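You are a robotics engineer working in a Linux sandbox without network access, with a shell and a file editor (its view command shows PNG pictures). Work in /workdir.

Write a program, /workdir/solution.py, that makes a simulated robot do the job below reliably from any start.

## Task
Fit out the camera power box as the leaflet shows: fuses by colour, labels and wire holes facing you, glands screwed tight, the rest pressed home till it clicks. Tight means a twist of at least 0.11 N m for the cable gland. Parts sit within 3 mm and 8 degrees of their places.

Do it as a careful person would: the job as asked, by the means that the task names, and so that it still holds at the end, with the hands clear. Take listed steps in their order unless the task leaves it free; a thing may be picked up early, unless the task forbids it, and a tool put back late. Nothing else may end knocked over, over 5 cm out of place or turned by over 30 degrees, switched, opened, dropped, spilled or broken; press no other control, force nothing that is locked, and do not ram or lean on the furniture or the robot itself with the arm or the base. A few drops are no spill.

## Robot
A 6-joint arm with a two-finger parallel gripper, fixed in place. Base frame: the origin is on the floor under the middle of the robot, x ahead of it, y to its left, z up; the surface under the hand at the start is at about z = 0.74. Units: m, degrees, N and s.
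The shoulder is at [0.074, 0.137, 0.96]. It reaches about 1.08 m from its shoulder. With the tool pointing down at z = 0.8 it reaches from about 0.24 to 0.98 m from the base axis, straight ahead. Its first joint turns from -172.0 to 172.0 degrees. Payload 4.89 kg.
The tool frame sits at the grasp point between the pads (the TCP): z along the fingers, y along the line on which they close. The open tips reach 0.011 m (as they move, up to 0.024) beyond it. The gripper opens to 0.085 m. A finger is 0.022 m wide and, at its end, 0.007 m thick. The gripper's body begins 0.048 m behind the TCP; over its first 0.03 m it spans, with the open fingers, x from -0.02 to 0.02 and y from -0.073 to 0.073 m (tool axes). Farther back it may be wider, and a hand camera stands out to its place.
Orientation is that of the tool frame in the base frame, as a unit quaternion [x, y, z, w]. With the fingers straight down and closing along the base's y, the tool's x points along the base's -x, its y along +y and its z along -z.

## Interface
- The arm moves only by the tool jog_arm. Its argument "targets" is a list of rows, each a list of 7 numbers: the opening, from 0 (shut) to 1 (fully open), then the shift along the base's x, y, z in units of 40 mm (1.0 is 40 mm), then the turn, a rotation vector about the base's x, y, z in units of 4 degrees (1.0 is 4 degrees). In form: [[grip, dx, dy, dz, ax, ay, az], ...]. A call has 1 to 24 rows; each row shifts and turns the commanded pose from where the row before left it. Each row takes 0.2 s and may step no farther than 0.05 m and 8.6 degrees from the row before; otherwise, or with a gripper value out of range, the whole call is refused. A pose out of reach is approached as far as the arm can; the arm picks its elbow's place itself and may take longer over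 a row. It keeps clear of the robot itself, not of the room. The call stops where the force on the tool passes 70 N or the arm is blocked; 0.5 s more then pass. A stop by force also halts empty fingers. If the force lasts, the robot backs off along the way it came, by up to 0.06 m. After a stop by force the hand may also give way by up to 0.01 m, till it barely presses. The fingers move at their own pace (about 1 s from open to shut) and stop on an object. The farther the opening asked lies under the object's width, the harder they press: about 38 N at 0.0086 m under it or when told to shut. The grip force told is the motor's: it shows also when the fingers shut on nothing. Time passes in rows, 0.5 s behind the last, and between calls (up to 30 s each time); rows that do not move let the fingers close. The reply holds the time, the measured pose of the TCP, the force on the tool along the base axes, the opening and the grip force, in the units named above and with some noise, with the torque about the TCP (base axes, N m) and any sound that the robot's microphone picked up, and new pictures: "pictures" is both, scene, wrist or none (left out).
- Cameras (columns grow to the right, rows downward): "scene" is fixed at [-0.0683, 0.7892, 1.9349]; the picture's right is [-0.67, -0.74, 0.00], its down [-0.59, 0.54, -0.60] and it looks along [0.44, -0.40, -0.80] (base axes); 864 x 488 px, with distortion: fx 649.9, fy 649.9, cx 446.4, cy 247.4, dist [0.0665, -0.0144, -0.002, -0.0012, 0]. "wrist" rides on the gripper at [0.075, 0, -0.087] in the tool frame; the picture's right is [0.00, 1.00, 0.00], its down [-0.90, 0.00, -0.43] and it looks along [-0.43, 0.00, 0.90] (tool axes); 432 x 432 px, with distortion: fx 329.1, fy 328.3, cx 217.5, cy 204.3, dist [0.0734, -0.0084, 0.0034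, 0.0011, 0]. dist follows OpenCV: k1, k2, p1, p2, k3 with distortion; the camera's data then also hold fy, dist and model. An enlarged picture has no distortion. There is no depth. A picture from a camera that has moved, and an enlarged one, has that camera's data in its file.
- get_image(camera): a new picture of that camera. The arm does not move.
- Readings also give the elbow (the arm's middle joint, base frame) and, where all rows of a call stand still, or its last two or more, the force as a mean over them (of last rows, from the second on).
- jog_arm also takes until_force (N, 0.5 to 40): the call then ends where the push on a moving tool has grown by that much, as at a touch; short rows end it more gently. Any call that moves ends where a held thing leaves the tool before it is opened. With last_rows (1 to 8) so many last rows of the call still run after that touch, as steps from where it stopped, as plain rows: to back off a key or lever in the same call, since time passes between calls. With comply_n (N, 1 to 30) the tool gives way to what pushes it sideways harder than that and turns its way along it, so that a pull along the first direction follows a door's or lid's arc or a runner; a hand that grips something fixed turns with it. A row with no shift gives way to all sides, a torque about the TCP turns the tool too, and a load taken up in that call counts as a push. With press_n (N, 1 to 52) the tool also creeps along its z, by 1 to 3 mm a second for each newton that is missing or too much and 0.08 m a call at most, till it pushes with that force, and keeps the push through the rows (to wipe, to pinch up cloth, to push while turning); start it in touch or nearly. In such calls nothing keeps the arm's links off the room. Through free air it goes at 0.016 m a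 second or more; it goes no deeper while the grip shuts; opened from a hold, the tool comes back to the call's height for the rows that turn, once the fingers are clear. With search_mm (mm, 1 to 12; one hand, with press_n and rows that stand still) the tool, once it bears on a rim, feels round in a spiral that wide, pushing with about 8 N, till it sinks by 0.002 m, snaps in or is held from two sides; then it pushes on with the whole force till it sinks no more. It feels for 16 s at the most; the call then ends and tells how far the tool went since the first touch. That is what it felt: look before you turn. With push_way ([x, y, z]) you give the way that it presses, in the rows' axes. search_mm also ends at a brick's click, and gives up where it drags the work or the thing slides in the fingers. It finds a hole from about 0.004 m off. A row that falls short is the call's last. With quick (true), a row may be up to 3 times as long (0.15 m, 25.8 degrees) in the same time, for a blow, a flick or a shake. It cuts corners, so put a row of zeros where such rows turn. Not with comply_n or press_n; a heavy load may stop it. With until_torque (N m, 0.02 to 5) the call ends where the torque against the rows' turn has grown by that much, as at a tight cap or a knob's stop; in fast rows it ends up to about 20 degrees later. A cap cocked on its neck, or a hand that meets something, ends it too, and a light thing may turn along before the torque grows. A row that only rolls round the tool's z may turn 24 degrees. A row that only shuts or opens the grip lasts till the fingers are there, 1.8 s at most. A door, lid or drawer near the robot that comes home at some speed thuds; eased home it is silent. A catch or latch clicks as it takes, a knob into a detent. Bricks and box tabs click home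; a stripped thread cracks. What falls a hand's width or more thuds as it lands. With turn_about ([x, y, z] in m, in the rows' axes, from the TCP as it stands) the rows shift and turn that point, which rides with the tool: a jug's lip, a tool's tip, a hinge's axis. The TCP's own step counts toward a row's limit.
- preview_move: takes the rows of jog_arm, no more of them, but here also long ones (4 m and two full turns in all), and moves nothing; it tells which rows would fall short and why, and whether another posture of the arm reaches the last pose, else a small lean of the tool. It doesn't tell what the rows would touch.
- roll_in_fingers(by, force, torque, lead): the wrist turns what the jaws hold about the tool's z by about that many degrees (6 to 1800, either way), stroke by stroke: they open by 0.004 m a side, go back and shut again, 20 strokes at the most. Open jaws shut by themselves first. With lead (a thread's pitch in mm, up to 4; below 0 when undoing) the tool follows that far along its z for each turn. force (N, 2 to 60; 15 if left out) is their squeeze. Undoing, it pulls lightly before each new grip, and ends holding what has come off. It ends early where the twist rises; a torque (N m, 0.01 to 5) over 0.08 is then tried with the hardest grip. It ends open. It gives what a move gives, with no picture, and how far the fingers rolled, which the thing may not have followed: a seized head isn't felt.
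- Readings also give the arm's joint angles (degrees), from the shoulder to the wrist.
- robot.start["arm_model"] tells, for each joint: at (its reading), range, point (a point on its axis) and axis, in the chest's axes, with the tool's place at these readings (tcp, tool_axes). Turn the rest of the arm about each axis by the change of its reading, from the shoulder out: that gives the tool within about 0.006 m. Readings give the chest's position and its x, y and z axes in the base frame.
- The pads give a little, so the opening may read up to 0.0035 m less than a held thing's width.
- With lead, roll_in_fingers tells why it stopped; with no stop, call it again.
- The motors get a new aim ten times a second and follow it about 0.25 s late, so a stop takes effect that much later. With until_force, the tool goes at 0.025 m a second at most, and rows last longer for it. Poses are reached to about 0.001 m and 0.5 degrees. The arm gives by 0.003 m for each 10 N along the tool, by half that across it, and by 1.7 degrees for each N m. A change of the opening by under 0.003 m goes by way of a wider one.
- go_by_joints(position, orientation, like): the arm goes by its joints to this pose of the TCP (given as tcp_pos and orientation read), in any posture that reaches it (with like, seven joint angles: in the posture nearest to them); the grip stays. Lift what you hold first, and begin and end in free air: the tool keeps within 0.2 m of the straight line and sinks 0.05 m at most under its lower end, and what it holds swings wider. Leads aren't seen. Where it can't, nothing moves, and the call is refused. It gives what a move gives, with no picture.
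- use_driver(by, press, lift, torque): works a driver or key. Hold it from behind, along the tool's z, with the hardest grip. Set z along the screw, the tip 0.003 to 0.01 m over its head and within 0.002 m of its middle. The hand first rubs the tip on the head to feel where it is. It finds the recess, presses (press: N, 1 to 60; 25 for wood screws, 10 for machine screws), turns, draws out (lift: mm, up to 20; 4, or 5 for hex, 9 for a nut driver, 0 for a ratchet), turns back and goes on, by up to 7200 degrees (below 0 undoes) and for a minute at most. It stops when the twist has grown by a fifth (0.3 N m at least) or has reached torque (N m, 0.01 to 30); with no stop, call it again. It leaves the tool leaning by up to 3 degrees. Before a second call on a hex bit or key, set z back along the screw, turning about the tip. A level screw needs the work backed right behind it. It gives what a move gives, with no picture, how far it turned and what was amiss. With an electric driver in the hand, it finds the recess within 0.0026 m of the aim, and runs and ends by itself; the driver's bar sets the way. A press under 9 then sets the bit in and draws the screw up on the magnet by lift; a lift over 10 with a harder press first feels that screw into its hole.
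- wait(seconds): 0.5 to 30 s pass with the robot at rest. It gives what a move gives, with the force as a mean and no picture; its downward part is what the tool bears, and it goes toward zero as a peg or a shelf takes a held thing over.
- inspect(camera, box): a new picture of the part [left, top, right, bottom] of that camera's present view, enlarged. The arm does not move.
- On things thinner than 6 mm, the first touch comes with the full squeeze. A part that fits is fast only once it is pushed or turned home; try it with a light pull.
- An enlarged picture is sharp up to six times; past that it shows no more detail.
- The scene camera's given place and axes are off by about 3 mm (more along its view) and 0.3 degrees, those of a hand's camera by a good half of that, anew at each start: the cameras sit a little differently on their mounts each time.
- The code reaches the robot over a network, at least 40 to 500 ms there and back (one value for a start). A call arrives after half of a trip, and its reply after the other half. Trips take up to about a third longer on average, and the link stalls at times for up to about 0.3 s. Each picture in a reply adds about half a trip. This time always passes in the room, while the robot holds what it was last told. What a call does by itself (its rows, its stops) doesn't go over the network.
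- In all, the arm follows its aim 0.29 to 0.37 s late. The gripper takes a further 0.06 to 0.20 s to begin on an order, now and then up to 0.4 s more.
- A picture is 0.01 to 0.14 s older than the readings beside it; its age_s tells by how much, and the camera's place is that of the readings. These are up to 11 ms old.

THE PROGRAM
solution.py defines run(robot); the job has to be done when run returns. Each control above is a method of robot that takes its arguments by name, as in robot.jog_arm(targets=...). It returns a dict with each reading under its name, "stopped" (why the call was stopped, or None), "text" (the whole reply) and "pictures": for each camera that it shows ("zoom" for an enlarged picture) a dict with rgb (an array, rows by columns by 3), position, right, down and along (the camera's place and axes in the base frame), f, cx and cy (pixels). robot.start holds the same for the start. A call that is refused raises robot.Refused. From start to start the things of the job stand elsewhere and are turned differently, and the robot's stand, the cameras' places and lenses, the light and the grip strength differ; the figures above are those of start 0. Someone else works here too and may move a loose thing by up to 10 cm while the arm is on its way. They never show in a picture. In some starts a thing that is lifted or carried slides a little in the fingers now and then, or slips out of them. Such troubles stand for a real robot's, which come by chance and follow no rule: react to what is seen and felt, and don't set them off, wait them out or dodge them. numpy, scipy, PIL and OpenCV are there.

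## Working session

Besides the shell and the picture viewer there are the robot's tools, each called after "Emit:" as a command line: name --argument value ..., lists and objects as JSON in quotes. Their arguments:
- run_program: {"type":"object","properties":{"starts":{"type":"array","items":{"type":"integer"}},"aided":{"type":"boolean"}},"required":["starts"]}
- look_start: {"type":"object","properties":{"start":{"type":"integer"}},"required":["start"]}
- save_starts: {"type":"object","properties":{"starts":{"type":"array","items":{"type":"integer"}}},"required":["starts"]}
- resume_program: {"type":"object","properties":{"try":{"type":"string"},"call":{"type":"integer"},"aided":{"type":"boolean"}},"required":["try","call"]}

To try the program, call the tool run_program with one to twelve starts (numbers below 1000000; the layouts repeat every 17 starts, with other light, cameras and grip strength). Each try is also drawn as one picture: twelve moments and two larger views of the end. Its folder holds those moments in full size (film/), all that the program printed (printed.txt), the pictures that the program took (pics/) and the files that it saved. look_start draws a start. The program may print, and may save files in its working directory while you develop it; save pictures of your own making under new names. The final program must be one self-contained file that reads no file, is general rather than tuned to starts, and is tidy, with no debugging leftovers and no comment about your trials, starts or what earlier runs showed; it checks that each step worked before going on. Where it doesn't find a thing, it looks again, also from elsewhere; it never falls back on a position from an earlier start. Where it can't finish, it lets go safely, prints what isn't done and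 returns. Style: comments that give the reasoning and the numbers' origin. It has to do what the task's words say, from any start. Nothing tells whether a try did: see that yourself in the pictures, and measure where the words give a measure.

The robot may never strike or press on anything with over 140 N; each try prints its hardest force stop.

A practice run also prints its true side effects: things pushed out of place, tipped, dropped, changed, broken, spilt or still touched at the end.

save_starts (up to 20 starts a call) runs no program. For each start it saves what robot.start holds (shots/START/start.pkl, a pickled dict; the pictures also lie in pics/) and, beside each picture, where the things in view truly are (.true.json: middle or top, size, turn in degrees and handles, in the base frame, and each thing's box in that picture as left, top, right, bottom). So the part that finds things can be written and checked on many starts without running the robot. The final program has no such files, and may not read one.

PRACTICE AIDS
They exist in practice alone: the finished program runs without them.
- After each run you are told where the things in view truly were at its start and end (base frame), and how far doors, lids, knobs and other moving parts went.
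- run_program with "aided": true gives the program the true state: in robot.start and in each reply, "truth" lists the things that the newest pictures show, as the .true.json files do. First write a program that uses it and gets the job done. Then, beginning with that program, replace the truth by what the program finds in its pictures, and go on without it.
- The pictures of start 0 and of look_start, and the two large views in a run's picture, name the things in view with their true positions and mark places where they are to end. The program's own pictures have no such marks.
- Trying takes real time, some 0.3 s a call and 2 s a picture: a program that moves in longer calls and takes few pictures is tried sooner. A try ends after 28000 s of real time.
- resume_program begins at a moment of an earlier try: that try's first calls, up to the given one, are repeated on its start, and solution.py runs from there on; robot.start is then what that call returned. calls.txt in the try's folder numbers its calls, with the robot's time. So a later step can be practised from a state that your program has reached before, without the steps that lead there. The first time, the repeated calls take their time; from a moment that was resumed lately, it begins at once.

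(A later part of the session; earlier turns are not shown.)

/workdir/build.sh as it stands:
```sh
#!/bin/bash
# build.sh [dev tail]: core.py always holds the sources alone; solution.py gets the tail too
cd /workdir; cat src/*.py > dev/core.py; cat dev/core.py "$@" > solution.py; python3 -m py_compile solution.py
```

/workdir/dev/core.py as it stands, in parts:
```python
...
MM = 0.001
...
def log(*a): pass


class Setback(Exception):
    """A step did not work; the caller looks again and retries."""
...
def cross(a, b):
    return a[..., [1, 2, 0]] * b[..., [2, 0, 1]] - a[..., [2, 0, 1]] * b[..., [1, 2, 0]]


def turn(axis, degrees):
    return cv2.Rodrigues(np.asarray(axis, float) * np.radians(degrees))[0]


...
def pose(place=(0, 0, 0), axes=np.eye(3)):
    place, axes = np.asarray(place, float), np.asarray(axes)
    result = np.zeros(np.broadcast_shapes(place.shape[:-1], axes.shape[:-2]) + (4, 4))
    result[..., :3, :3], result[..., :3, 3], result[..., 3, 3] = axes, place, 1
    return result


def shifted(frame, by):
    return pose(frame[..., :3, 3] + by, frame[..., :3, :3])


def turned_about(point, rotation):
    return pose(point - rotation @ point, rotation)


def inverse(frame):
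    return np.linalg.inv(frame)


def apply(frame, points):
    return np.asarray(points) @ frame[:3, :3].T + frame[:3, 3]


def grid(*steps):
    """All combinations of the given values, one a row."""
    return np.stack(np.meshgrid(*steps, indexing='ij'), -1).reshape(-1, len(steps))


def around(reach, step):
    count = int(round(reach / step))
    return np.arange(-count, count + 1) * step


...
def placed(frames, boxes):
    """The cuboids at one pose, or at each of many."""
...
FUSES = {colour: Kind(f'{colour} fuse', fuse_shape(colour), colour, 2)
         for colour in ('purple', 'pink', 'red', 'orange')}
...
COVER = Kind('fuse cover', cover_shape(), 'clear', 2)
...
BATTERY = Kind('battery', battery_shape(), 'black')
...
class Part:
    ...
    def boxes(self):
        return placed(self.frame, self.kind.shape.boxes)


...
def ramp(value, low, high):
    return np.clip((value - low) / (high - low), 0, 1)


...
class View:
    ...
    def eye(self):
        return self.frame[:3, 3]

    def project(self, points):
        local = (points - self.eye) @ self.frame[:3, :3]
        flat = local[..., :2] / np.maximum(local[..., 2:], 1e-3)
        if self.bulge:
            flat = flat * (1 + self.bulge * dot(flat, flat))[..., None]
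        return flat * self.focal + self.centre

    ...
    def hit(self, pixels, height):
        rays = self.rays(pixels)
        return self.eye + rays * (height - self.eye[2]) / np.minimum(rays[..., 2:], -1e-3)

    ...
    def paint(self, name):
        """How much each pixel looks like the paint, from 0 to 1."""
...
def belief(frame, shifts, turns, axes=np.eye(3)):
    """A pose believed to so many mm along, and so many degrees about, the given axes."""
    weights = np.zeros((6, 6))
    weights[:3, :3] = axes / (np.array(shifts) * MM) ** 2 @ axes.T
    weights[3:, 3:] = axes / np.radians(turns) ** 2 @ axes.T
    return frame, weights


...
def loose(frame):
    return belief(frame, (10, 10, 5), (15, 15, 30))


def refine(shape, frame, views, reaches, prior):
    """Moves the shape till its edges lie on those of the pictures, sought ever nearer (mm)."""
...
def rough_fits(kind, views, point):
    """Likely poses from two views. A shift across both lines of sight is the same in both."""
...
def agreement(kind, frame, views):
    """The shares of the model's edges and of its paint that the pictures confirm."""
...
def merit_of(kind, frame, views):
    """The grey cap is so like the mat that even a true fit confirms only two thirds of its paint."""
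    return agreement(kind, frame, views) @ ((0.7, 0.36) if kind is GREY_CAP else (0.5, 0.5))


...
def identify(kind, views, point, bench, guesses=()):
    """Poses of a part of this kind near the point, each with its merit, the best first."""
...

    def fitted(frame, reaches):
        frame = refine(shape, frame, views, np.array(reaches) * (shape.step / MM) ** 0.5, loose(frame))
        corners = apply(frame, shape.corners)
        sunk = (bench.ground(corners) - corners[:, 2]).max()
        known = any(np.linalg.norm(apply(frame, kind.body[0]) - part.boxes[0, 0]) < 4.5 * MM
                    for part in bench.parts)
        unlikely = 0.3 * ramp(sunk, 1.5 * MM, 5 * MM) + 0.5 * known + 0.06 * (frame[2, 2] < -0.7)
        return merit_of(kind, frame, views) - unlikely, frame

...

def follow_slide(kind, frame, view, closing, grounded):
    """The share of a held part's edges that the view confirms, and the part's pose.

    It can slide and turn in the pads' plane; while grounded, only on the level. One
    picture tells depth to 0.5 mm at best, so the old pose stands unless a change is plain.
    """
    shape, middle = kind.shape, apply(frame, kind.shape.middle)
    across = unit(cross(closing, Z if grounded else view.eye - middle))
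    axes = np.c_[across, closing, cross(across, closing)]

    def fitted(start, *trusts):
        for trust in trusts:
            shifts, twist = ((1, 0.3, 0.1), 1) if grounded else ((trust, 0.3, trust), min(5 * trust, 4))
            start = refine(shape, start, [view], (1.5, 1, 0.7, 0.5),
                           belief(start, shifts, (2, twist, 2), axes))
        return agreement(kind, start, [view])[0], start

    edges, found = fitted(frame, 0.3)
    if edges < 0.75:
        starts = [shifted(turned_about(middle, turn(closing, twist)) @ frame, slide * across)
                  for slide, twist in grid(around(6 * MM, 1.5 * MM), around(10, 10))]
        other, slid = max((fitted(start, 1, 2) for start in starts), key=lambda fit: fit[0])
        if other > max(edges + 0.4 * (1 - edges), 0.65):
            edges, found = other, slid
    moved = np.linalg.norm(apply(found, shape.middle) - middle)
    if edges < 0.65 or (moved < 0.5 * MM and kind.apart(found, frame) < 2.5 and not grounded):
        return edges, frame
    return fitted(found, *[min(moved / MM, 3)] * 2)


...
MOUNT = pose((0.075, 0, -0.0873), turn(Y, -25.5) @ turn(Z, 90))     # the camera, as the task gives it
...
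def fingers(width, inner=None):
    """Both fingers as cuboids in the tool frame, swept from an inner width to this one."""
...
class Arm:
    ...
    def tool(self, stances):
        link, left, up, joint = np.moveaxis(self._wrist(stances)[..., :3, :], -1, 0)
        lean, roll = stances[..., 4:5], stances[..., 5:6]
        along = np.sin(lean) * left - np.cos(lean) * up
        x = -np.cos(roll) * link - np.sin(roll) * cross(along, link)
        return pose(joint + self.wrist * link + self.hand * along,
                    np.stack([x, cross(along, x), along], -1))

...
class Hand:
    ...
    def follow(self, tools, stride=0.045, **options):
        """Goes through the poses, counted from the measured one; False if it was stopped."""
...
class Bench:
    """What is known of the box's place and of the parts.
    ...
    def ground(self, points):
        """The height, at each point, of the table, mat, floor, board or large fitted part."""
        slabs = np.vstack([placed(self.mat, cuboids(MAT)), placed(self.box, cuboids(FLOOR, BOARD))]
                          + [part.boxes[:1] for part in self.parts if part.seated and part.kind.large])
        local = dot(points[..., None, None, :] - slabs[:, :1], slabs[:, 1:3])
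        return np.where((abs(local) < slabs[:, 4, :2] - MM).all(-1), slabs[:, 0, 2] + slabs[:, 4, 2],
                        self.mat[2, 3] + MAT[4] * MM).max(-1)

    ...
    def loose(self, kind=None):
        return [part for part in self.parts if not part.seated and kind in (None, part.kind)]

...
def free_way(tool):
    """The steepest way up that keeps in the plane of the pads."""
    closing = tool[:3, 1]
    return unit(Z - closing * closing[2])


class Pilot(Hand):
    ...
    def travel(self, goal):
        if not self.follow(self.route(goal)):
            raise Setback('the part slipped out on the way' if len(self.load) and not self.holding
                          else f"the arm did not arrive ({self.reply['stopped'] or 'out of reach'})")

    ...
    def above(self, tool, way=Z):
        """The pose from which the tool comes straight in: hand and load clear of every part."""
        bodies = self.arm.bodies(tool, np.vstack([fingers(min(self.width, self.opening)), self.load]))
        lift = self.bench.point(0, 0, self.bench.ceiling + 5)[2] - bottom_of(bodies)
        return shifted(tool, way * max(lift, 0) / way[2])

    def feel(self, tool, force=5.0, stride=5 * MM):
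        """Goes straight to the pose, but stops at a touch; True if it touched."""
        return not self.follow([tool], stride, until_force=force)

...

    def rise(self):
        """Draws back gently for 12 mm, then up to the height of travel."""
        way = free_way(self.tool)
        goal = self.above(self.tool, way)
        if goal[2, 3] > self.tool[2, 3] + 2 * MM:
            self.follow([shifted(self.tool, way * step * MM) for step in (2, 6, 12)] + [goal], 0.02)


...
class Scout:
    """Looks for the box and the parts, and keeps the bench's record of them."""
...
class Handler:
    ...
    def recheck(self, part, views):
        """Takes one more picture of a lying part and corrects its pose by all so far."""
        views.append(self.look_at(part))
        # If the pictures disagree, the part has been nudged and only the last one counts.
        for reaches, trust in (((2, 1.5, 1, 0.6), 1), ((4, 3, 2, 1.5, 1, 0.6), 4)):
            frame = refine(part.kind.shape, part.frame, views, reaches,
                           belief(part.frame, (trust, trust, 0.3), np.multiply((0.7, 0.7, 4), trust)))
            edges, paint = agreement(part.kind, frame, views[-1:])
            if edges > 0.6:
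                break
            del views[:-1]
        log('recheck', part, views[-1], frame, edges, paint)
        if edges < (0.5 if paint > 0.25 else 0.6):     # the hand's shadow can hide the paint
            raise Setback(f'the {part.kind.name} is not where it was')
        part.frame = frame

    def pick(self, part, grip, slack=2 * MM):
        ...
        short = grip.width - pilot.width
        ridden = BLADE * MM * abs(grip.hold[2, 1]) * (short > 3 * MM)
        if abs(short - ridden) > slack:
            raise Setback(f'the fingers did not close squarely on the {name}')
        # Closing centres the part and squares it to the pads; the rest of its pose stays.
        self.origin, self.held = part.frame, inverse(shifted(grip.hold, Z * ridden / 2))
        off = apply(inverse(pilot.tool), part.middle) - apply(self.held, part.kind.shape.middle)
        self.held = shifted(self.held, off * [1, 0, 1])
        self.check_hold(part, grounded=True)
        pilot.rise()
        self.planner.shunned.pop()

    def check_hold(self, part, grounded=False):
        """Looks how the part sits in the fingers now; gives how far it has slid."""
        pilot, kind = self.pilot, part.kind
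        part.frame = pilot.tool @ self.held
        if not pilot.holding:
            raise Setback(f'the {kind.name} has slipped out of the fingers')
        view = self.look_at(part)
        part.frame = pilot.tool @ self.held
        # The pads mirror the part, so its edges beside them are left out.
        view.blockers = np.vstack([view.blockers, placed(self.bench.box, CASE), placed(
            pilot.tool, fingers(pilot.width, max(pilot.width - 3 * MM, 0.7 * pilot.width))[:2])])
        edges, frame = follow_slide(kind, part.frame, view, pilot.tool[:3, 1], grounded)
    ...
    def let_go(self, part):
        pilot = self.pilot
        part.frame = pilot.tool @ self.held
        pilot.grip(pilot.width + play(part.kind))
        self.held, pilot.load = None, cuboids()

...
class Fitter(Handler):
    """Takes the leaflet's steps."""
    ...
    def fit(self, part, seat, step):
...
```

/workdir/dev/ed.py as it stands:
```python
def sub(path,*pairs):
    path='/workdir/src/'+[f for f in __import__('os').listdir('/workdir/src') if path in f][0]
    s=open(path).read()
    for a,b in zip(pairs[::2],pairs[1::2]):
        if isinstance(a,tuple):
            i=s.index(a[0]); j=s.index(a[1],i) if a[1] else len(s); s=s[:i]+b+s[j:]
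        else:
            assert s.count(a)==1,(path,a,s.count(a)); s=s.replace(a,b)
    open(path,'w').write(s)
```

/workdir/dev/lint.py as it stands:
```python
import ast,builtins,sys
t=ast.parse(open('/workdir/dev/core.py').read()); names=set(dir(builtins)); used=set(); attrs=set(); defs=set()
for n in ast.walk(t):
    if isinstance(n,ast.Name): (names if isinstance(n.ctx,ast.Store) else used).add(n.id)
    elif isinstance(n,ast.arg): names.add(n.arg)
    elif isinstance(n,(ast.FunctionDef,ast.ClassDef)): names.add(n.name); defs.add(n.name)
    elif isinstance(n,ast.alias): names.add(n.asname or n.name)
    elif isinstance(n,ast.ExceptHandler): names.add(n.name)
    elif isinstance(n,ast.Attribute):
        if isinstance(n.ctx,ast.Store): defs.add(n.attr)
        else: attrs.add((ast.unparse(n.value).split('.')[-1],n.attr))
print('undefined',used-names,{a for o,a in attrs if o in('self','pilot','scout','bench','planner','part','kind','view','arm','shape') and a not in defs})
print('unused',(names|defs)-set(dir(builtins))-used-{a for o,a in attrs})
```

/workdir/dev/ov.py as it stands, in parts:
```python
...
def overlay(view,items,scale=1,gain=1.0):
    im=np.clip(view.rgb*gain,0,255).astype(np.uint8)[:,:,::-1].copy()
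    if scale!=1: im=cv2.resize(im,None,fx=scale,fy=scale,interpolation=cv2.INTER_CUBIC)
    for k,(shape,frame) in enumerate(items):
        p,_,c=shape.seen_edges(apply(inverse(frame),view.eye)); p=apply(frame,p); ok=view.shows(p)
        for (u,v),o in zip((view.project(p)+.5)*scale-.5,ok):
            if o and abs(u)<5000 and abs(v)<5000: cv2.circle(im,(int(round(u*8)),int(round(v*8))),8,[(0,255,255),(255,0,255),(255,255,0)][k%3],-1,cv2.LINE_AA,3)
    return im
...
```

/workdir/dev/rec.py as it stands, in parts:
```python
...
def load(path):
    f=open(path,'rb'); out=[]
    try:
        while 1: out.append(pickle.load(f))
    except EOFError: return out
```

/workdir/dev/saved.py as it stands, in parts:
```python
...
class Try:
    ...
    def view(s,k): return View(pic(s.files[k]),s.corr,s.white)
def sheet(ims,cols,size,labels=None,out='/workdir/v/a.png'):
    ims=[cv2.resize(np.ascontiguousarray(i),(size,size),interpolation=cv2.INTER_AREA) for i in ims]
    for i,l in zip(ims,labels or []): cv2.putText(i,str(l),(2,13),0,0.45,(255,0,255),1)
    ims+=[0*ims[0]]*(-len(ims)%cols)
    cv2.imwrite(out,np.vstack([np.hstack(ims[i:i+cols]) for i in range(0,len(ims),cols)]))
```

View /workdir/v/a.png

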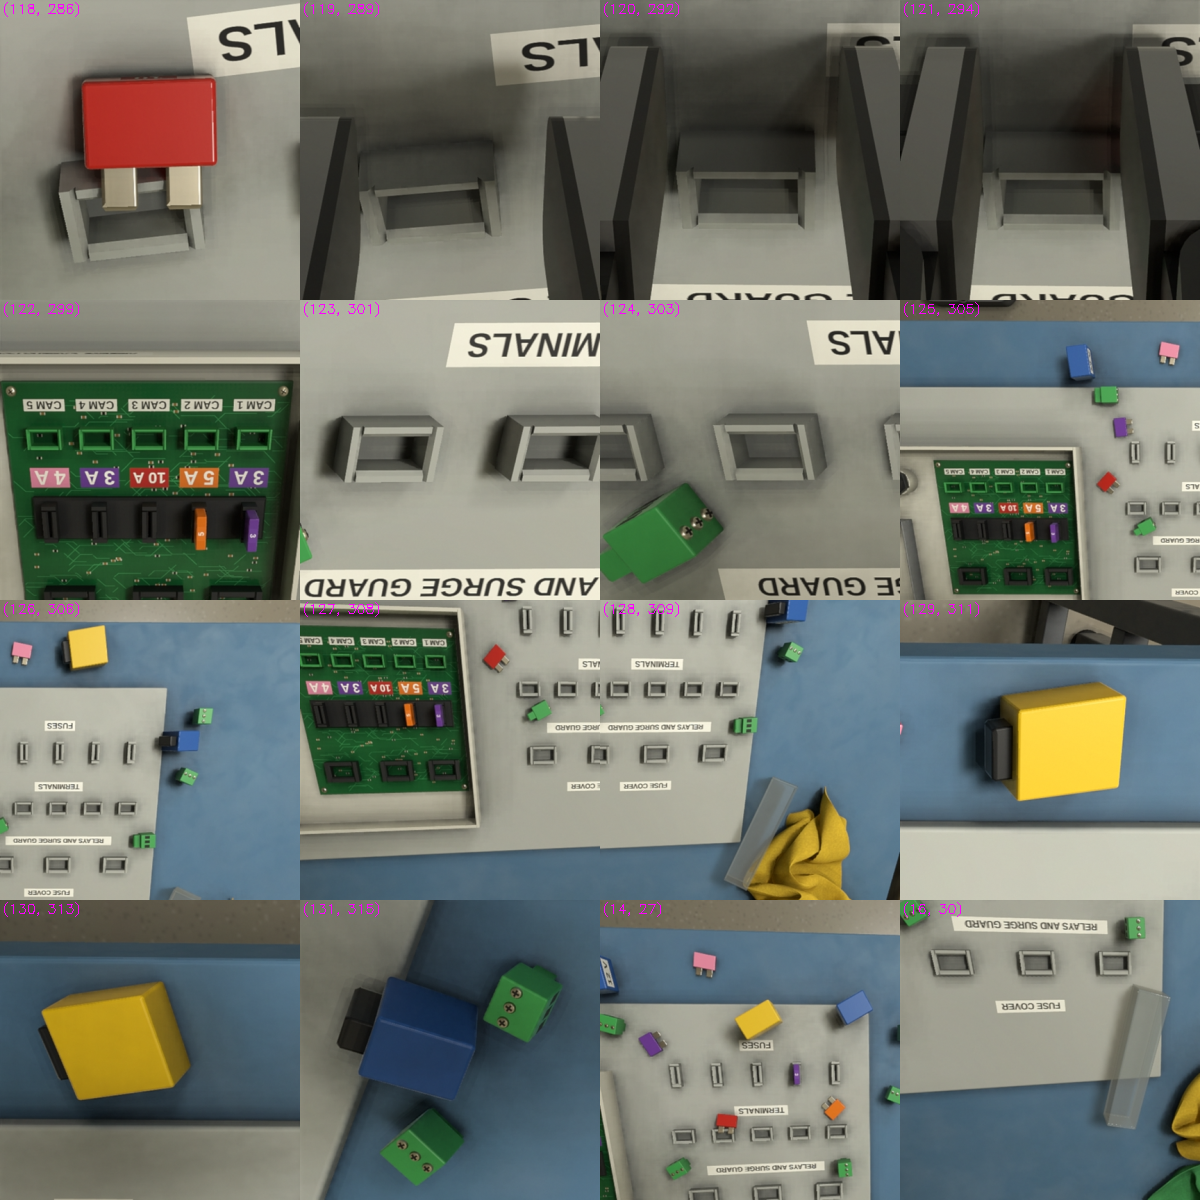

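```bash
cd /workdir/dev; export OMP_NUM_THREADS=1
python3 - <<'E'
import glob,re,collections,numpy as np
d=collections.defaultdict(list)
for f in glob.glob('/workdir/runs/01[0-35-9]_start*/log.txt'):
    for l in open(f):
        m=re.match(r'recheck (.*) #(\d+) .*\[\s*([\d.]+)\s+([\d.]+)\s*\]$',l.strip())
        if m: d[m[1]].append((float(m[4]),float(m[3]),f.split('/')[-2][:3]+'/'+f.split('start')[1].split('/')[0],int(m[2])))
for k,v in d.items():
    v=[x for x in v if x[1]>=.5]; v.sort(); print(k,len(v),'paint pct',np.percentile([x[0] for x in v],[1,5,20,50]).round(2),v[:5])
E
python3 - <<'E'
from saved import *
T=Try('021',109); kind=FUSES['red']; p=np.array([0.609,0.515,0.755])
ks=[k for k in range(T.k0+17,70) if np.linalg.norm(T.view(k).project(p)-216)<60]; m,f=identify(kind,[T.view(k) for k in ks],p,T.bench)[0]; print(ks,m)
views=[]
for k in (118,119,120,121):
    v=T.view(k); views.append(v); v.blockers=placed(v.given@inverse(MOUNT),fingers(0.027))
    for reaches,trust in (((2,1.5,1,.6),1),((4,3,2,1.5,1,.6),4)):
        g=refine(kind.shape,f,views,reaches,belief(f,(trust,trust,.3),np.multiply((.7,.7,4),trust))); a=agreement(kind,g,views[-1:]); print(k,a)
        if a[0]>.6: break
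        del views[:-1]
    f=g
E
```

```text
gland 236 paint pct [0.52 0.79 0.83 0.92] [(0.43, 0.75, '013/34', 361), (0.48, 0.75, '013/34', 357), (0.48, 0.76, '013/34', 384), (0.58, 0.68, '013/34', 364), (0.63, 0.75, '013/34', 391)]
battery 120 paint pct [0.36 0.63 0.86 0.94] [(0.26, 0.9, '018/19', 234), (0.3, 0.89, '018/19', 236), (0.59, 0.91, '013/31', 1042), (0.62, 0.86, '013/31', 1045), (0.62, 0.92, '011/27', 818)]
purple fuse 300 paint pct [0.45 0.68 0.89 0.94] [(0.0, 0.72, '013/29', 623), (0.0, 0.8, '013/29', 630), (0.43, 0.8, '011/25', 334), (0.45, 0.76, '011/25', 327), (0.53, 0.7, '013/29', 651)]
orange fuse 180 paint pct [0.36 0.81 0.91 0.94] [(0.31, 0.76, '011/21', 251), (0.31, 0.8, '011/21', 254), (0.37, 0.64, '013/31', 382), (0.37, 0.69, '013/31', 379), (0.38, 0.62, '013/31', 384)]
red fuse 160 paint pct [0.59 0.92 0.93 0.96] [(0.47, 0.77, '011/26', 302), (0.55, 0.66, '011/26', 306), (0.62, 0.85, '011/26', 295), (0.89, 0.81, '013/37', 401), (0.9, 0.88, '013/37', 396)]
terminal block 526 paint pct [0.5  0.66 0.85 0.97] [(0.42, 0.79, '011/27', 499), (0.44, 0.86, '012/32', 607), (0.46, 0.75, '012/32', 609), (0.46, 0.89, '012/32', 605), (0.48, 0.86, '011/24', 605)]
pink fuse 117 paint pct [0.32 0.49 0.7  0.92] [(0.28, 0.87, '011/17', 454), (0.31, 0.8, '012/28', 412), (0.35, 0.75, '013/36', 446), (0.39, 0.81, '013/36', 452), (0.41, 0.8, '012/28', 419)]
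fuse cover 72 paint pct [0.   0.79 0.85 0.93] [(0.0, 0.85, '018/19', 319), (0.0, 0.92, '018/19', 322), (0.0, 0.95, '018/19', 313), (0.77, 0.76, '013/31', 722), (0.8, 0.91, '012/33', 464)]
relay 204 paint pct [0.83 0.88 0.96 0.99] [(0.82, 0.85, '011/25', 657), (0.83, 0.77, '013/40', 1516), (0.83, 0.78, '013/40', 1494), (0.84, 0.81, '011/22', 757), (0.85, 0.85, '011/26', 706)]
surge guard 82 paint pct [0.78 0.93 0.99 0.99] [(0.49, 0.98, '011/24', 715), (0.85, 0.81, '011/20', 771), (0.85, 0.89, '011/20', 761), (0.89, 0.88, '011/20', 768), (0.93, 0.89, '012/32', 718)]
red cap 63 paint pct [0.85 0.87 0.9  0.95] [(0.84, 0.9, '011/25', 797), (0.85, 0.91, '013/40', 1685), (0.86, 0.92, '013/40', 1690), (0.87, 0.87, '011/16', 752), (0.87, 0.93, '015/16', 840)]
grey cap 63 paint pct [0.18 0.22 0.53 0.76] [(0.17, 0.87, '012/32', 797), (0.19, 0.79, '012/32', 795), (0.21, 0.86, '011/17', 869), (0.21, 0.87, '011/24', 855), (0.26, 0.72, '011/27', 877)]Traceback (most recent call last):
  File "<stdin>", line 3, in <module>
  File "/workdir/dev/core.py", line 819, in identify
    for frame in [*guesses, *rough_fits(kind, views[-2:], point)]])
                             ~~~~~~~~~~^^^^^^^^^^^^^^^^^^^^^^^^^
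  File "/workdir/dev/core.py", line 747, in rough_fits
    across = unit(cross(*sights))
                  ~~~~~^^^^^^^^^
TypeError: cross() missing 1 required positional argument: 'b'
```

```bash
cd /workdir/dev; export OMP_NUM_THREADS=1; python3 - <<'E'
from saved import *
T=Try('021',109); kind=FUSES['red']; p=np.array([0.609,0.515,0.755])
ks=[k for k in range(T.k0+17,72) if np.linalg.norm(T.view(k).project(p)-216)<120]; print(ks); m,f=identify(kind,[T.view(k) for k in ks],p,T.bench)[0]; print(ks,m)
views=[];ims=[]
for k in (118,119,120,121):
    v=T.view(k); views.append(v); v.blockers=placed(v.given@inverse(MOUNT),fingers(0.027))
    for reaches,trust in (((2,1.5,1,.6),1),((4,3,2,1.5,1,.6),4)):
        g=refine(kind.shape,f,views,reaches,belief(f,(trust,trust,.3),np.multiply((.7,.7,4),trust))); a=agreement(kind,g,views[-1:]); print(k,a)
        if a[0]>.6: break
        del views[:-1]
    f=g; ims.append(overlay(v,[(kind.shape,f)]))
for r,s,n in (('013',29,623),('013',29,630),('011',21,251),('011',17,454),('013',31,382),('018',19,234),('012',32,797),('011',27,499)):
    ims.append(cv2.imread(f'/workdir/runs/{r}_start{s}/ov/{n:04d}_recheck.jpg'))
sheet(ims,6,200)
E
```

```text
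[64, 65]
[64, 65] 0.899133203037028
118 [0.78 0.99]
119 [0.26 0.28]
119 [0.55 0.27]
120 [0.55 0.27]
120 [0.56 0.27]
121 [0.59 0.27]
121 [0.59 0.27]
```

View /workdir/v/a.png

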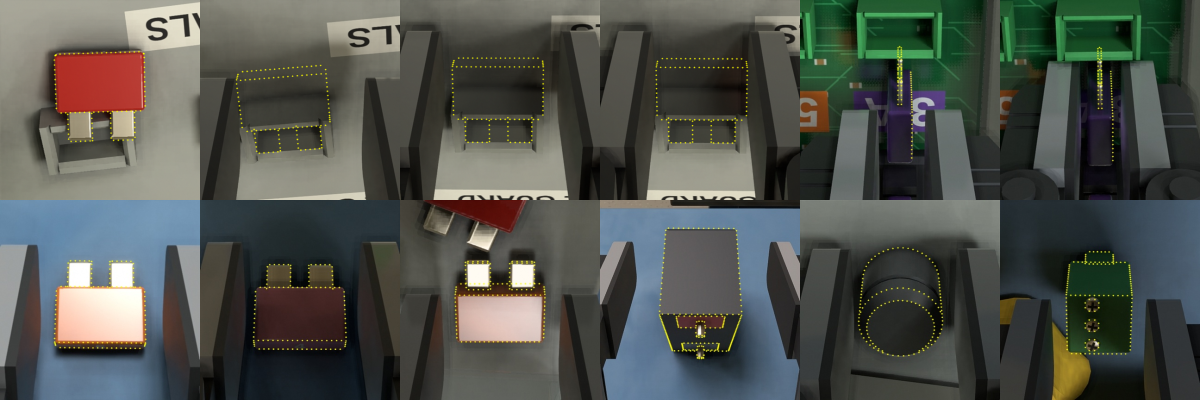

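```bash
cd /workdir/dev; export OMP_NUM_THREADS=1; python3 - <<'E'
import glob,re,collections,numpy as np
n=0
for f in glob.glob('/workdir/runs/01[1-35-9]_start*/log.txt'):
    for l in open(f):
        m=re.match(r'recheck (.*) #(\d+) .*\[\s*([\d.]+)\s+([\d.]+)\s*\]$',l.strip())
        if m:
            e,p=float(m[3]),float(m[4]); n+=1
            if e>=(0.5 if p>.25 else .6) and e<0.7-0.2*np.clip((p-.4)/.2,0,1): print(f.split('/')[-2],m[1],m[2],e,p)
print(n)
E
python3 - <<'E'
from saved import *
T=Try('021',109); p=np.array([0.778,0.677,0.76]); ims=[]
for ks in ((133,134),(211,212),(229,230),(253,254)):
    vs=[T.view(k) for k in ks]; q=vs[0].hit([216,216],p[2]-.006); fits=identify(COVER,vs,q,T.bench)
    print(ks,(q-p)/MM,[(round(float(m),2),agreement(COVER,f,vs),(apply(f,COVER.shape.middle)-p)/MM,f[2,:3]) for m,f in fits[:1]])
    ims+=[overlay(v,[(COVER.shape,f) for m,f in fits[:1]]) for v in vs]+[np.uint8(np.dstack([v.paint('clear')]*3)*255) for v in vs]
sheet(ims[:8],4,330)
E
```

```text
013_start31 orange fuse 379 0.69 0.37
013_start31 orange fuse 382 0.64 0.37
013_start31 orange fuse 384 0.62 0.38
012_start30 orange fuse 283 0.69 0.4
2141
(133, 134) [-5.8  -1.64 -6.  ] [(0.35, array([0.41, 0.88]), array([  0.91,   0.89, -19.51]), array([ 0.03, -0.06,  1.  ]))]
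(211, 212) [-14.62  -2.68  -6.  ] [(0.43, array([0.58, 0.88]), array([ -0.87,  -3.04, -11.94]), array([-0.02, -0.19,  0.98]))]
(229, 230) [ 0.55 -8.24 -6.  ] [(0.36, array([0.42, 0.9 ]), array([ -2.27,   1.18, -20.29]), array([ 0.03, -0.01,  1.  ]))]
(253, 254) [  1.29 -13.64  -6.  ] [(0.38, array([0.49, 0.86]), array([  1.69,  -1.66, -13.62]), array([-0.02,  0.13,  0.99]))]
```

View /workdir/v/a.png

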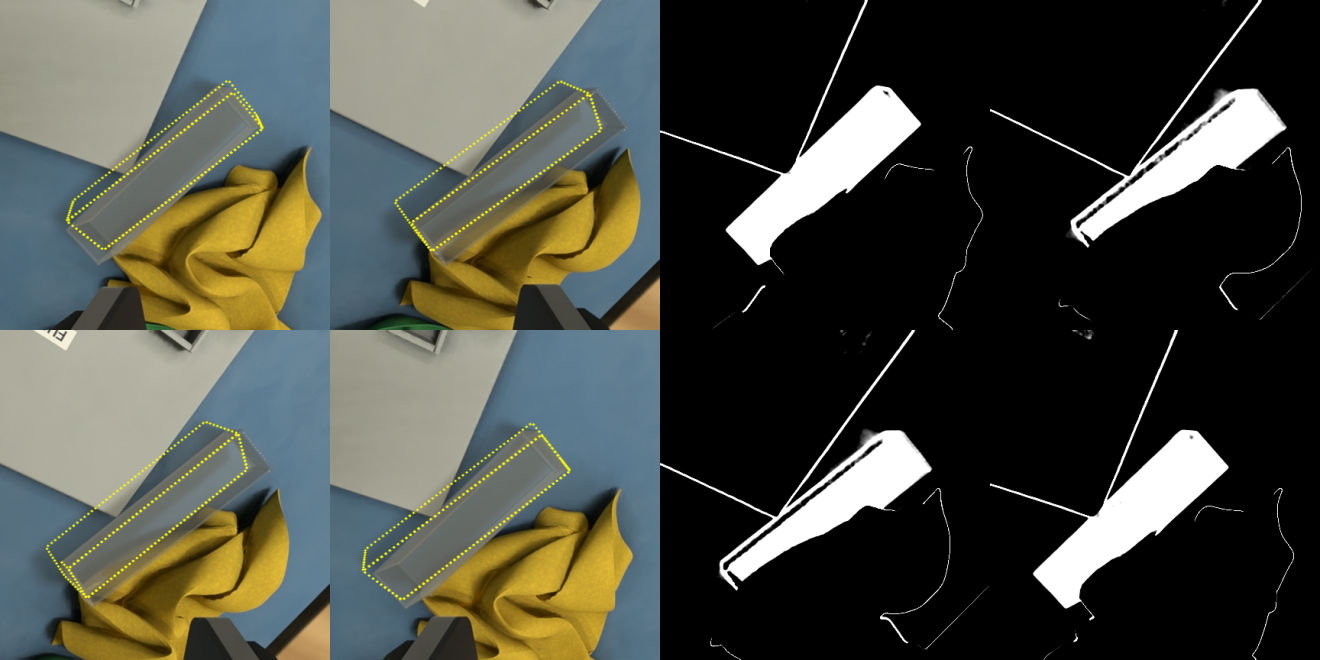

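```bash
cd /workdir/dev; export OMP_NUM_THREADS=1; python3 - <<'E'
from saved import *
T=Try('021',109); p=np.array([0.778,0.677,0.76]); ims=[]; S=COVER.shape
for ks in ((133,134),(211,212),(229,230),(253,254)):
    vs=[T.view(k) for k in ks]; q=vs[0].hit([216,216],p[2]-.006); f0=rough_fits(COVER,vs,q)[0]; out=[]; t=time.time()
    print((apply(f0,S.middle)-p)/MM)
    for dx,dz,roll in grid([-8,0,8],[0,8],[-20,0,20]):
        m=apply(f0,S.middle); f=shifted(f0,Z*(T.bench.ground(m)+dz*MM-f0[2,3]))@pose(dx*MM*X)@turned_about(S.middle,turn(Y,roll))
        f=refine(S,f,vs,np.array((3,2.5,2,1.5,1))*3**.5,loose(f)); out.append((merit_of(COVER,f,vs),(dx,dz,roll),f))
    out.sort(key=lambda o:-o[0]); print(time.time()-t)
    for m,s,f in out[:7]: print('  ',round(m,2),np.array(s),agreement(COVER,f,vs),(apply(f,S.middle)-p)/MM,f[2,:3])
    ims+=[overlay(v,[(S,out[0][2])]) for v in vs]
sheet(ims,4,330)
E
```

```text
[ -0.4    0.27 -16.9 ]
0.22063636779785156
   0.83 [  0   0 -20] [0.87 0.79] [-1.03 -0.33 -0.21] [0.47 0.   0.88]
   0.83 [ -8   8 -20] [0.87 0.79] [-1.02 -0.33 -0.21] [0.47 0.   0.88]
   0.82 [  0   8 -20] [0.85 0.79] [-1.13 -0.17 -0.37] [ 0.46 -0.    0.89]
   0.69 [  8   0 -20] [0.62 0.76] [ 2.3   4.98 -6.15] [ 0.47 -0.11  0.88]
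   0.64 [-8  0 20] [0.41 0.87] [-3.08 -6.13 -6.28] [-0.31 -0.06  0.95]
   0.64 [-8  8 20] [0.6  0.68] [-3.71 -6.16  4.54] [-0.24 -0.    0.97]
   0.62 [-8  0  0] [0.42 0.82] [-2.48 -5.07 -3.83] [0.24 0.03 0.97]
[ -1.08  -1.67 -13.95]
0.2155768871307373
   0.82 [  0   8 -20] [0.84 0.79] [-1.23 -0.47 -0.01] [0.46 0.   0.89]
   0.69 [  8   0 -20] [0.61 0.77] [ 1.85  3.9  -5.12] [ 0.45 -0.08  0.89]
   0.66 [-8  0 20] [0.45 0.88] [-2.83 -5.8  -5.99] [-0.16  0.06  0.99]
   0.63 [0 0 0] [0.48 0.78] [-1.51 -1.48 -1.83] [0.26 0.01 0.97]
   0.62 [-8  8 20] [0.43 0.82] [-4.16 -7.09 -0.65] [-0.18  0.03  0.98]
   0.62 [-8  8  0] [0.43 0.81] [-2.57 -4.45 -3.63] [0.18 0.04 0.98]
   0.62 [  0   0 -20] [0.46 0.79] [-1.72 -2.16 -1.44] [0.44 0.03 0.9 ]
[ -3.88   0.71 -18.29]
0.21953797340393066
   0.8 [  0   0 -20] [0.86 0.73] [-1.25 -0.42 -0.13] [0.47 0.   0.88]
   0.8 [  0   8 -20] [0.86 0.73] [-1.25 -0.42 -0.13] [0.47 0.   0.88]
   0.7 [0 0 0] [0.66 0.74] [-1.84 -1.85 -0.33] [ 0.29 -0.01  0.96]
   0.7 [-8  0  0] [0.56 0.84] [ -0.2   -4.32 -11.56] [-0.04 -0.15  0.99]
   0.7 [  8   0 -20] [0.67 0.73] [-0.94  3.   -2.93] [ 0.47 -0.07  0.88]
   0.7 [-8  8  0] [0.66 0.74] [-1.91 -1.82 -0.3 ] [ 0.3  -0.    0.95]
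   0.67 [ -8   0 -20] [0.51 0.83] [ -0.34  -2.03 -13.34] [ 0.32 -0.19  0.93]
[  1.88  -0.4  -15.17]
0.22173476219177246
   0.83 [  0   0 -20] [0.88 0.78] [-0.69 -0.28 -0.32] [ 0.48 -0.    0.88]
   0.83 [ -8   8 -20] [0.88 0.78] [-0.69 -0.28 -0.33] [ 0.48 -0.    0.88]
   0.63 [  0   8 -20] [0.52 0.74] [-1.02 -0.25  0.76] [0.42 0.03 0.91]
   0.62 [-8  0 20] [0.42 0.83] [-3.22 -6.19 -4.12] [-0.17  0.07  0.98]
   0.62 [-8  8  0] [0.5  0.74] [-0.99 -1.66 -2.03] [ 0.17 -0.01  0.98]
   0.6 [-8  0  0] [0.41 0.79] [-1.92 -4.82 -3.67] [0.22 0.05 0.97]
   0.6 [-8  8 20] [0.56 0.63] [-2.56 -5.8   3.51] [-0.27  0.    0.96]
```

View /workdir/v/a.png

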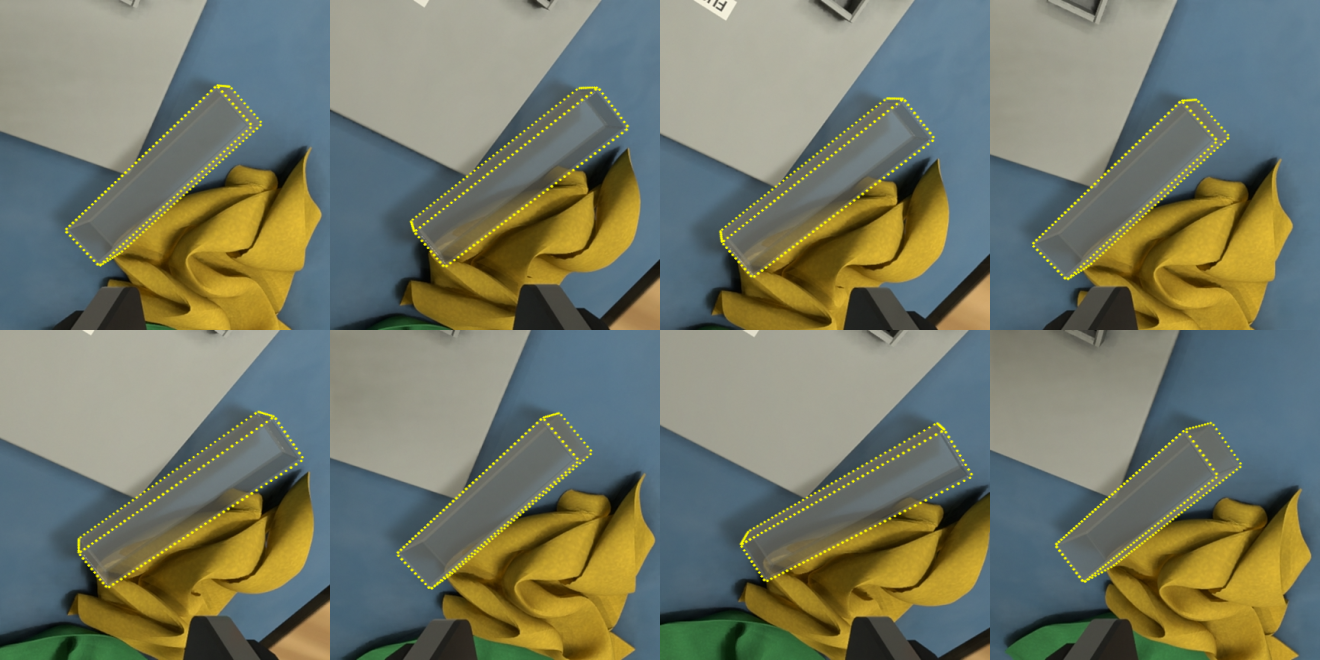

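```bash
cd /workdir/dev; export OMP_NUM_THREADS=1; python3 - <<'E'
from ed import sub
sub('37_',("    def fitted(frame, reaches):\n        frame = refine(shape, frame, views, np.array","def follow_slide"),'''    def sunk(frame):
        corners = apply(frame, shape.corners)
        return (bench.ground(corners) - corners[:, 2]).max(initial=0)

    def fitted(frame, reaches=(3, 2.5, 2, 1.5, 1)):
        frame = refine(shape, frame, views, np.array(reaches) * (shape.step / MM) ** 0.5, loose(frame))
        known = any(np.linalg.norm(apply(frame, kind.body[0]) - part.boxes[0, 0]) < 4.5 * MM
                    for part in bench.parts)
        unlikely = 0.3 * ramp(sunk(frame), 1.5 * MM, 5 * MM) + 0.5 * known + 0.06 * (frame[2, 2] < -0.7)
        return merit_of(kind, frame, views) - unlikely, frame

    def leaning(frame):
        """The pose rolled about its length, and moved a little."""
        middle, length = apply(frame, shape.middle), frame[:3, kind.body[4].argmax()]
        return [shifted(turned_about(middle, turn(length, roll)) @ frame,
                        aside * cross(length, Z) + (sunk(frame) + up) * Z)
                for aside, up, roll in grid(around(8 * MM, 8 * MM), (0, 8 * MM), around(30, 15))]

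    def ranked(fits):
        return sorted(fits, key=lambda fit: -fit[0])

    rough = rough_fits(kind, views[-2:], point)
    fits = ranked(map(fitted, [*guesses, *rough]))
    if rough and kind.large and fits[0][0] < 0.78:     # the rough search lays large parts flat
        fits = ranked([*fits, *map(fitted, leaning(rough[0]))])
    if fits:
        fits += [fitted(fits[0][1] @ other, (1.5, 1, 0.7)) for other in kind.lookalikes]
    return ranked(fits)


''')
sub('70_',"""        if edges < (0.5 if paint > 0.25 else 0.6):     # the hand's shadow can hide the paint
""","""        # Glare or the hand's shadow can hide the paint, but an empty holder has edges too.
        if edges < 0.7 - 0.2 * ramp(paint, 0.4, 0.6):
""",
"""        self.check_hold(part, grounded=True)
        pilot.rise()
        self.planner.shunned.pop()
""",'''        self.check_hold(part, grounded=True)
        self.lift(part)
        self.planner.shunned.pop()

    def lift(self, part):
        """Weighs the part just clear of a holder's depth, lest the mat or the box come up with it."""
        pilot, start = self.pilot, self.pilot.tool
        pilot.follow([shifted(start, free_way(start) * step * MM) for step in (2, 5, 9)])
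        log('LOAD', part.kind.name, pilot.force)
        if -pilot.force[2] > 3 + 5.3 * (part.kind is BATTERY):     # the others weigh under 0.5 N
            pilot.feel(start, 2 - pilot.force[2], 2 * MM)
            self.let_go(part)
            raise Setback(f'the {part.kind.name} does not come free')
        pilot.rise(())
''')
sub('50_',("    def rise(self):",None),'''    def rise(self, steps=(2, 6, 12)):
        """Draws back gently through these distances (mm), then up to the height of travel."""
        way = free_way(self.tool)
        goal = self.above(self.tool, way)
        if goal[2, 3] > self.tool[2, 3] + 2 * MM:
            self.follow([shifted(self.tool, way * step * MM) for step in steps] + [goal], 0.02)


''')
E
cd ..; ./build.sh; cd dev; python3 - <<'E'
from saved import *
T=Try('021',109); p=np.array([0.778,0.677,0.76]); ims=[]
for ks in ((133,134),(211,212),(229,230),(253,254)):
    vs=[T.view(k) for k in ks]; q=vs[0].hit([216,216],p[2]-.006); t=time.time(); fits=identify(COVER,vs,q,T.bench)
    print(ks,round(time.time()-t,1),[(round(float(m),2),agreement(COVER,f,vs),(apply(f,COVER.shape.middle)-p)/MM,f[2,:3]) for m,f in fits[:1]])
E
cat > res109.py <<'E'


# dev: the fingers are on the holder; tries the lift's guard
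def _run(robot):
    st=pickle.load(open('/workdir/shots/109/start.pkl','rb')); robot.start={**st,**robot.start}
    corr,box,white=pickle.load(open('/workdir/runs/021_start109/cal.pkl','rb'))
    def init(s,pilot):
        s.pilot=pilot; s.bench=pilot.bench=Bench(box); pilot.correction=corr; pilot.white=white
    Scout.__init__=init
    f=Fitter(robot); f.pilot.opening=0.0081; f.held=np.eye(4)
    try: f.lift(Part(FUSES['red'],f.pilot.tool))
    except Setback as e: print(e)
    f.pilot.rise()
E
cd ..; ./build.sh dev/devlog.py dev/res109.py
```

```text
(133, 134) 0.5 [(0.83, array([0.87, 0.79]), array([-1.03, -0.33, -0.2 ]), array([0.47, 0.  , 0.88]))]
(211, 212) 0.5 [(0.82, array([0.85, 0.79]), array([-1.23, -0.47, -0.01]), array([0.46, 0.  , 0.89]))]
(229, 230) 0.5 [(0.8, array([0.86, 0.73]), array([-1.25, -0.42, -0.14]), array([0.47, 0.  , 0.88]))]
(253, 254) 0.4 [(0.83, array([0.88, 0.78]), array([-0.69, -0.28, -0.33]), array([ 0.48, -0.  ,  0.88]))]
```

Emit:
save_starts --starts '[109]'

```text
shots/109: start.pkl, pics/000_scene.true.json, pics/000_wrist.true.json
```

Emit:
resume_program --try "021_start109" --call 293

```text
start 109: the program ran to its end; ended at 575 s after 5 calls; force stops 0; side effects: none; picture: runs/023_start109/film.png
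truly, at the start (base frame, m): standby battery middle [0.507, -0.021, 0.778], turned -61.0 degrees; purple blade fuse middle [0.53, 0.456, 0.751], turned -55.0 degrees; green terminal block middle [0.583, 0.685, 0.751], turned 67.0 degrees; orange blade fuse middle [0.595, 0.621, 0.751], turned 41.0 degrees; green terminal block middle [0.522, 0.696, 0.751], turned 179.0 degrees; red blade fuse middle [0.609, 0.515, 0.755], turned -8.0 degrees; green terminal block middle [0.657, 0.631, 0.759], turned 3.0 degrees; purple blade fuse middle [0.56, 0.587, 0.759], turned -90.0 degrees; green terminal block middle [0.514, 0.426, 0.759], turned -107.0 degrees; pink blade fuse middle [0.461, 0.507, 0.743], turned 169.0 degrees; green terminal block middle [0.65, 0.467, 0.759], turned -63.0 degrees; plug-in relay middle [0.5, 0.643, 0.764], turned -62.0 degrees; plug-in relay middle [0.473, 0.42, 0.756], turned -174.0 degrees; surge guard middle [0.511, 0.557, 0.769], turned -62.0 degrees; fuse cover middle [0.771, 0.629, 0.762], turned 165.0 degrees; red terminal cap middle [0.555, 0.084, 0.755], turned -19.0 degrees
truly, at the end (base frame, m): standby battery middle [0.507, -0.021, 0.778], turned -61.0 degrees; purple blade fuse middle [0.53, 0.456, 0.751], turned -55.0 degrees; green terminal block middle [0.583, 0.685, 0.751], turned 67.0 degrees; orange blade fuse middle [0.642, 0.36, 0.772], turned 90.0 degrees; green terminal block middle [0.522, 0.696, 0.751], turned 179.0 degrees; red blade fuse middle [0.594, 0.443, 0.751], turned -133.0 degrees; green terminal block middle [0.657, 0.631, 0.759], turned 3.0 degrees; purple blade fuse middle [0.643, 0.387, 0.773], turned -90.0 degrees; green terminal block middle [0.514, 0.426, 0.759], turned -107.0 degrees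; pink blade fuse middle [0.461, 0.507, 0.743], turned 169.0 degrees; green terminal block middle [0.65, 0.467, 0.759], turned -63.0 degrees; plug-in relay middle [0.5, 0.643, 0.764], turned -62.0 degrees; plug-in relay middle [0.473, 0.42, 0.756], turned -174.0 degrees; surge guard middle [0.511, 0.557, 0.769], turned -62.0 degrees; fuse cover middle [0.771, 0.629, 0.762], turned 165.0 degrees; red terminal cap middle [0.555, 0.084, 0.755], turned -19.0 degrees
the red fuse does not come free
```

```bash
cd /workdir; cat final.sh; ./final.sh; wc solution.py; grep -n "LOAD" runs/023_start109/log.txt | head
```

```text
#!/bin/bash
# final.sh: solution.py from the sources, without the log calls
cd /workdir; cat src/*.py > dev/core.py
python3 - <<'P'
import re
s=open('/workdir/dev/core.py').read()
s=s.replace("def log(*a): pass\n\n\n","")
s=re.sub(r'(?m)^ *log\(.*\n','',s)
assert 'log(' not in s
open('/workdir/solution.py','w').write(s)
P
python3 -m py_compile solution.py; sed 's#dev/core.py#solution.py#' dev/lint.py | python3 -; awk 'length>112' solution.py | wc -l; wc solution.py
undefined set() set()
unused {'_', 'run'}
0
  2132  13379 106512 solution.py
  2132  13379 106512 solution.py
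2:LOAD red fuse [  5.73   0.85 -17.51]
```

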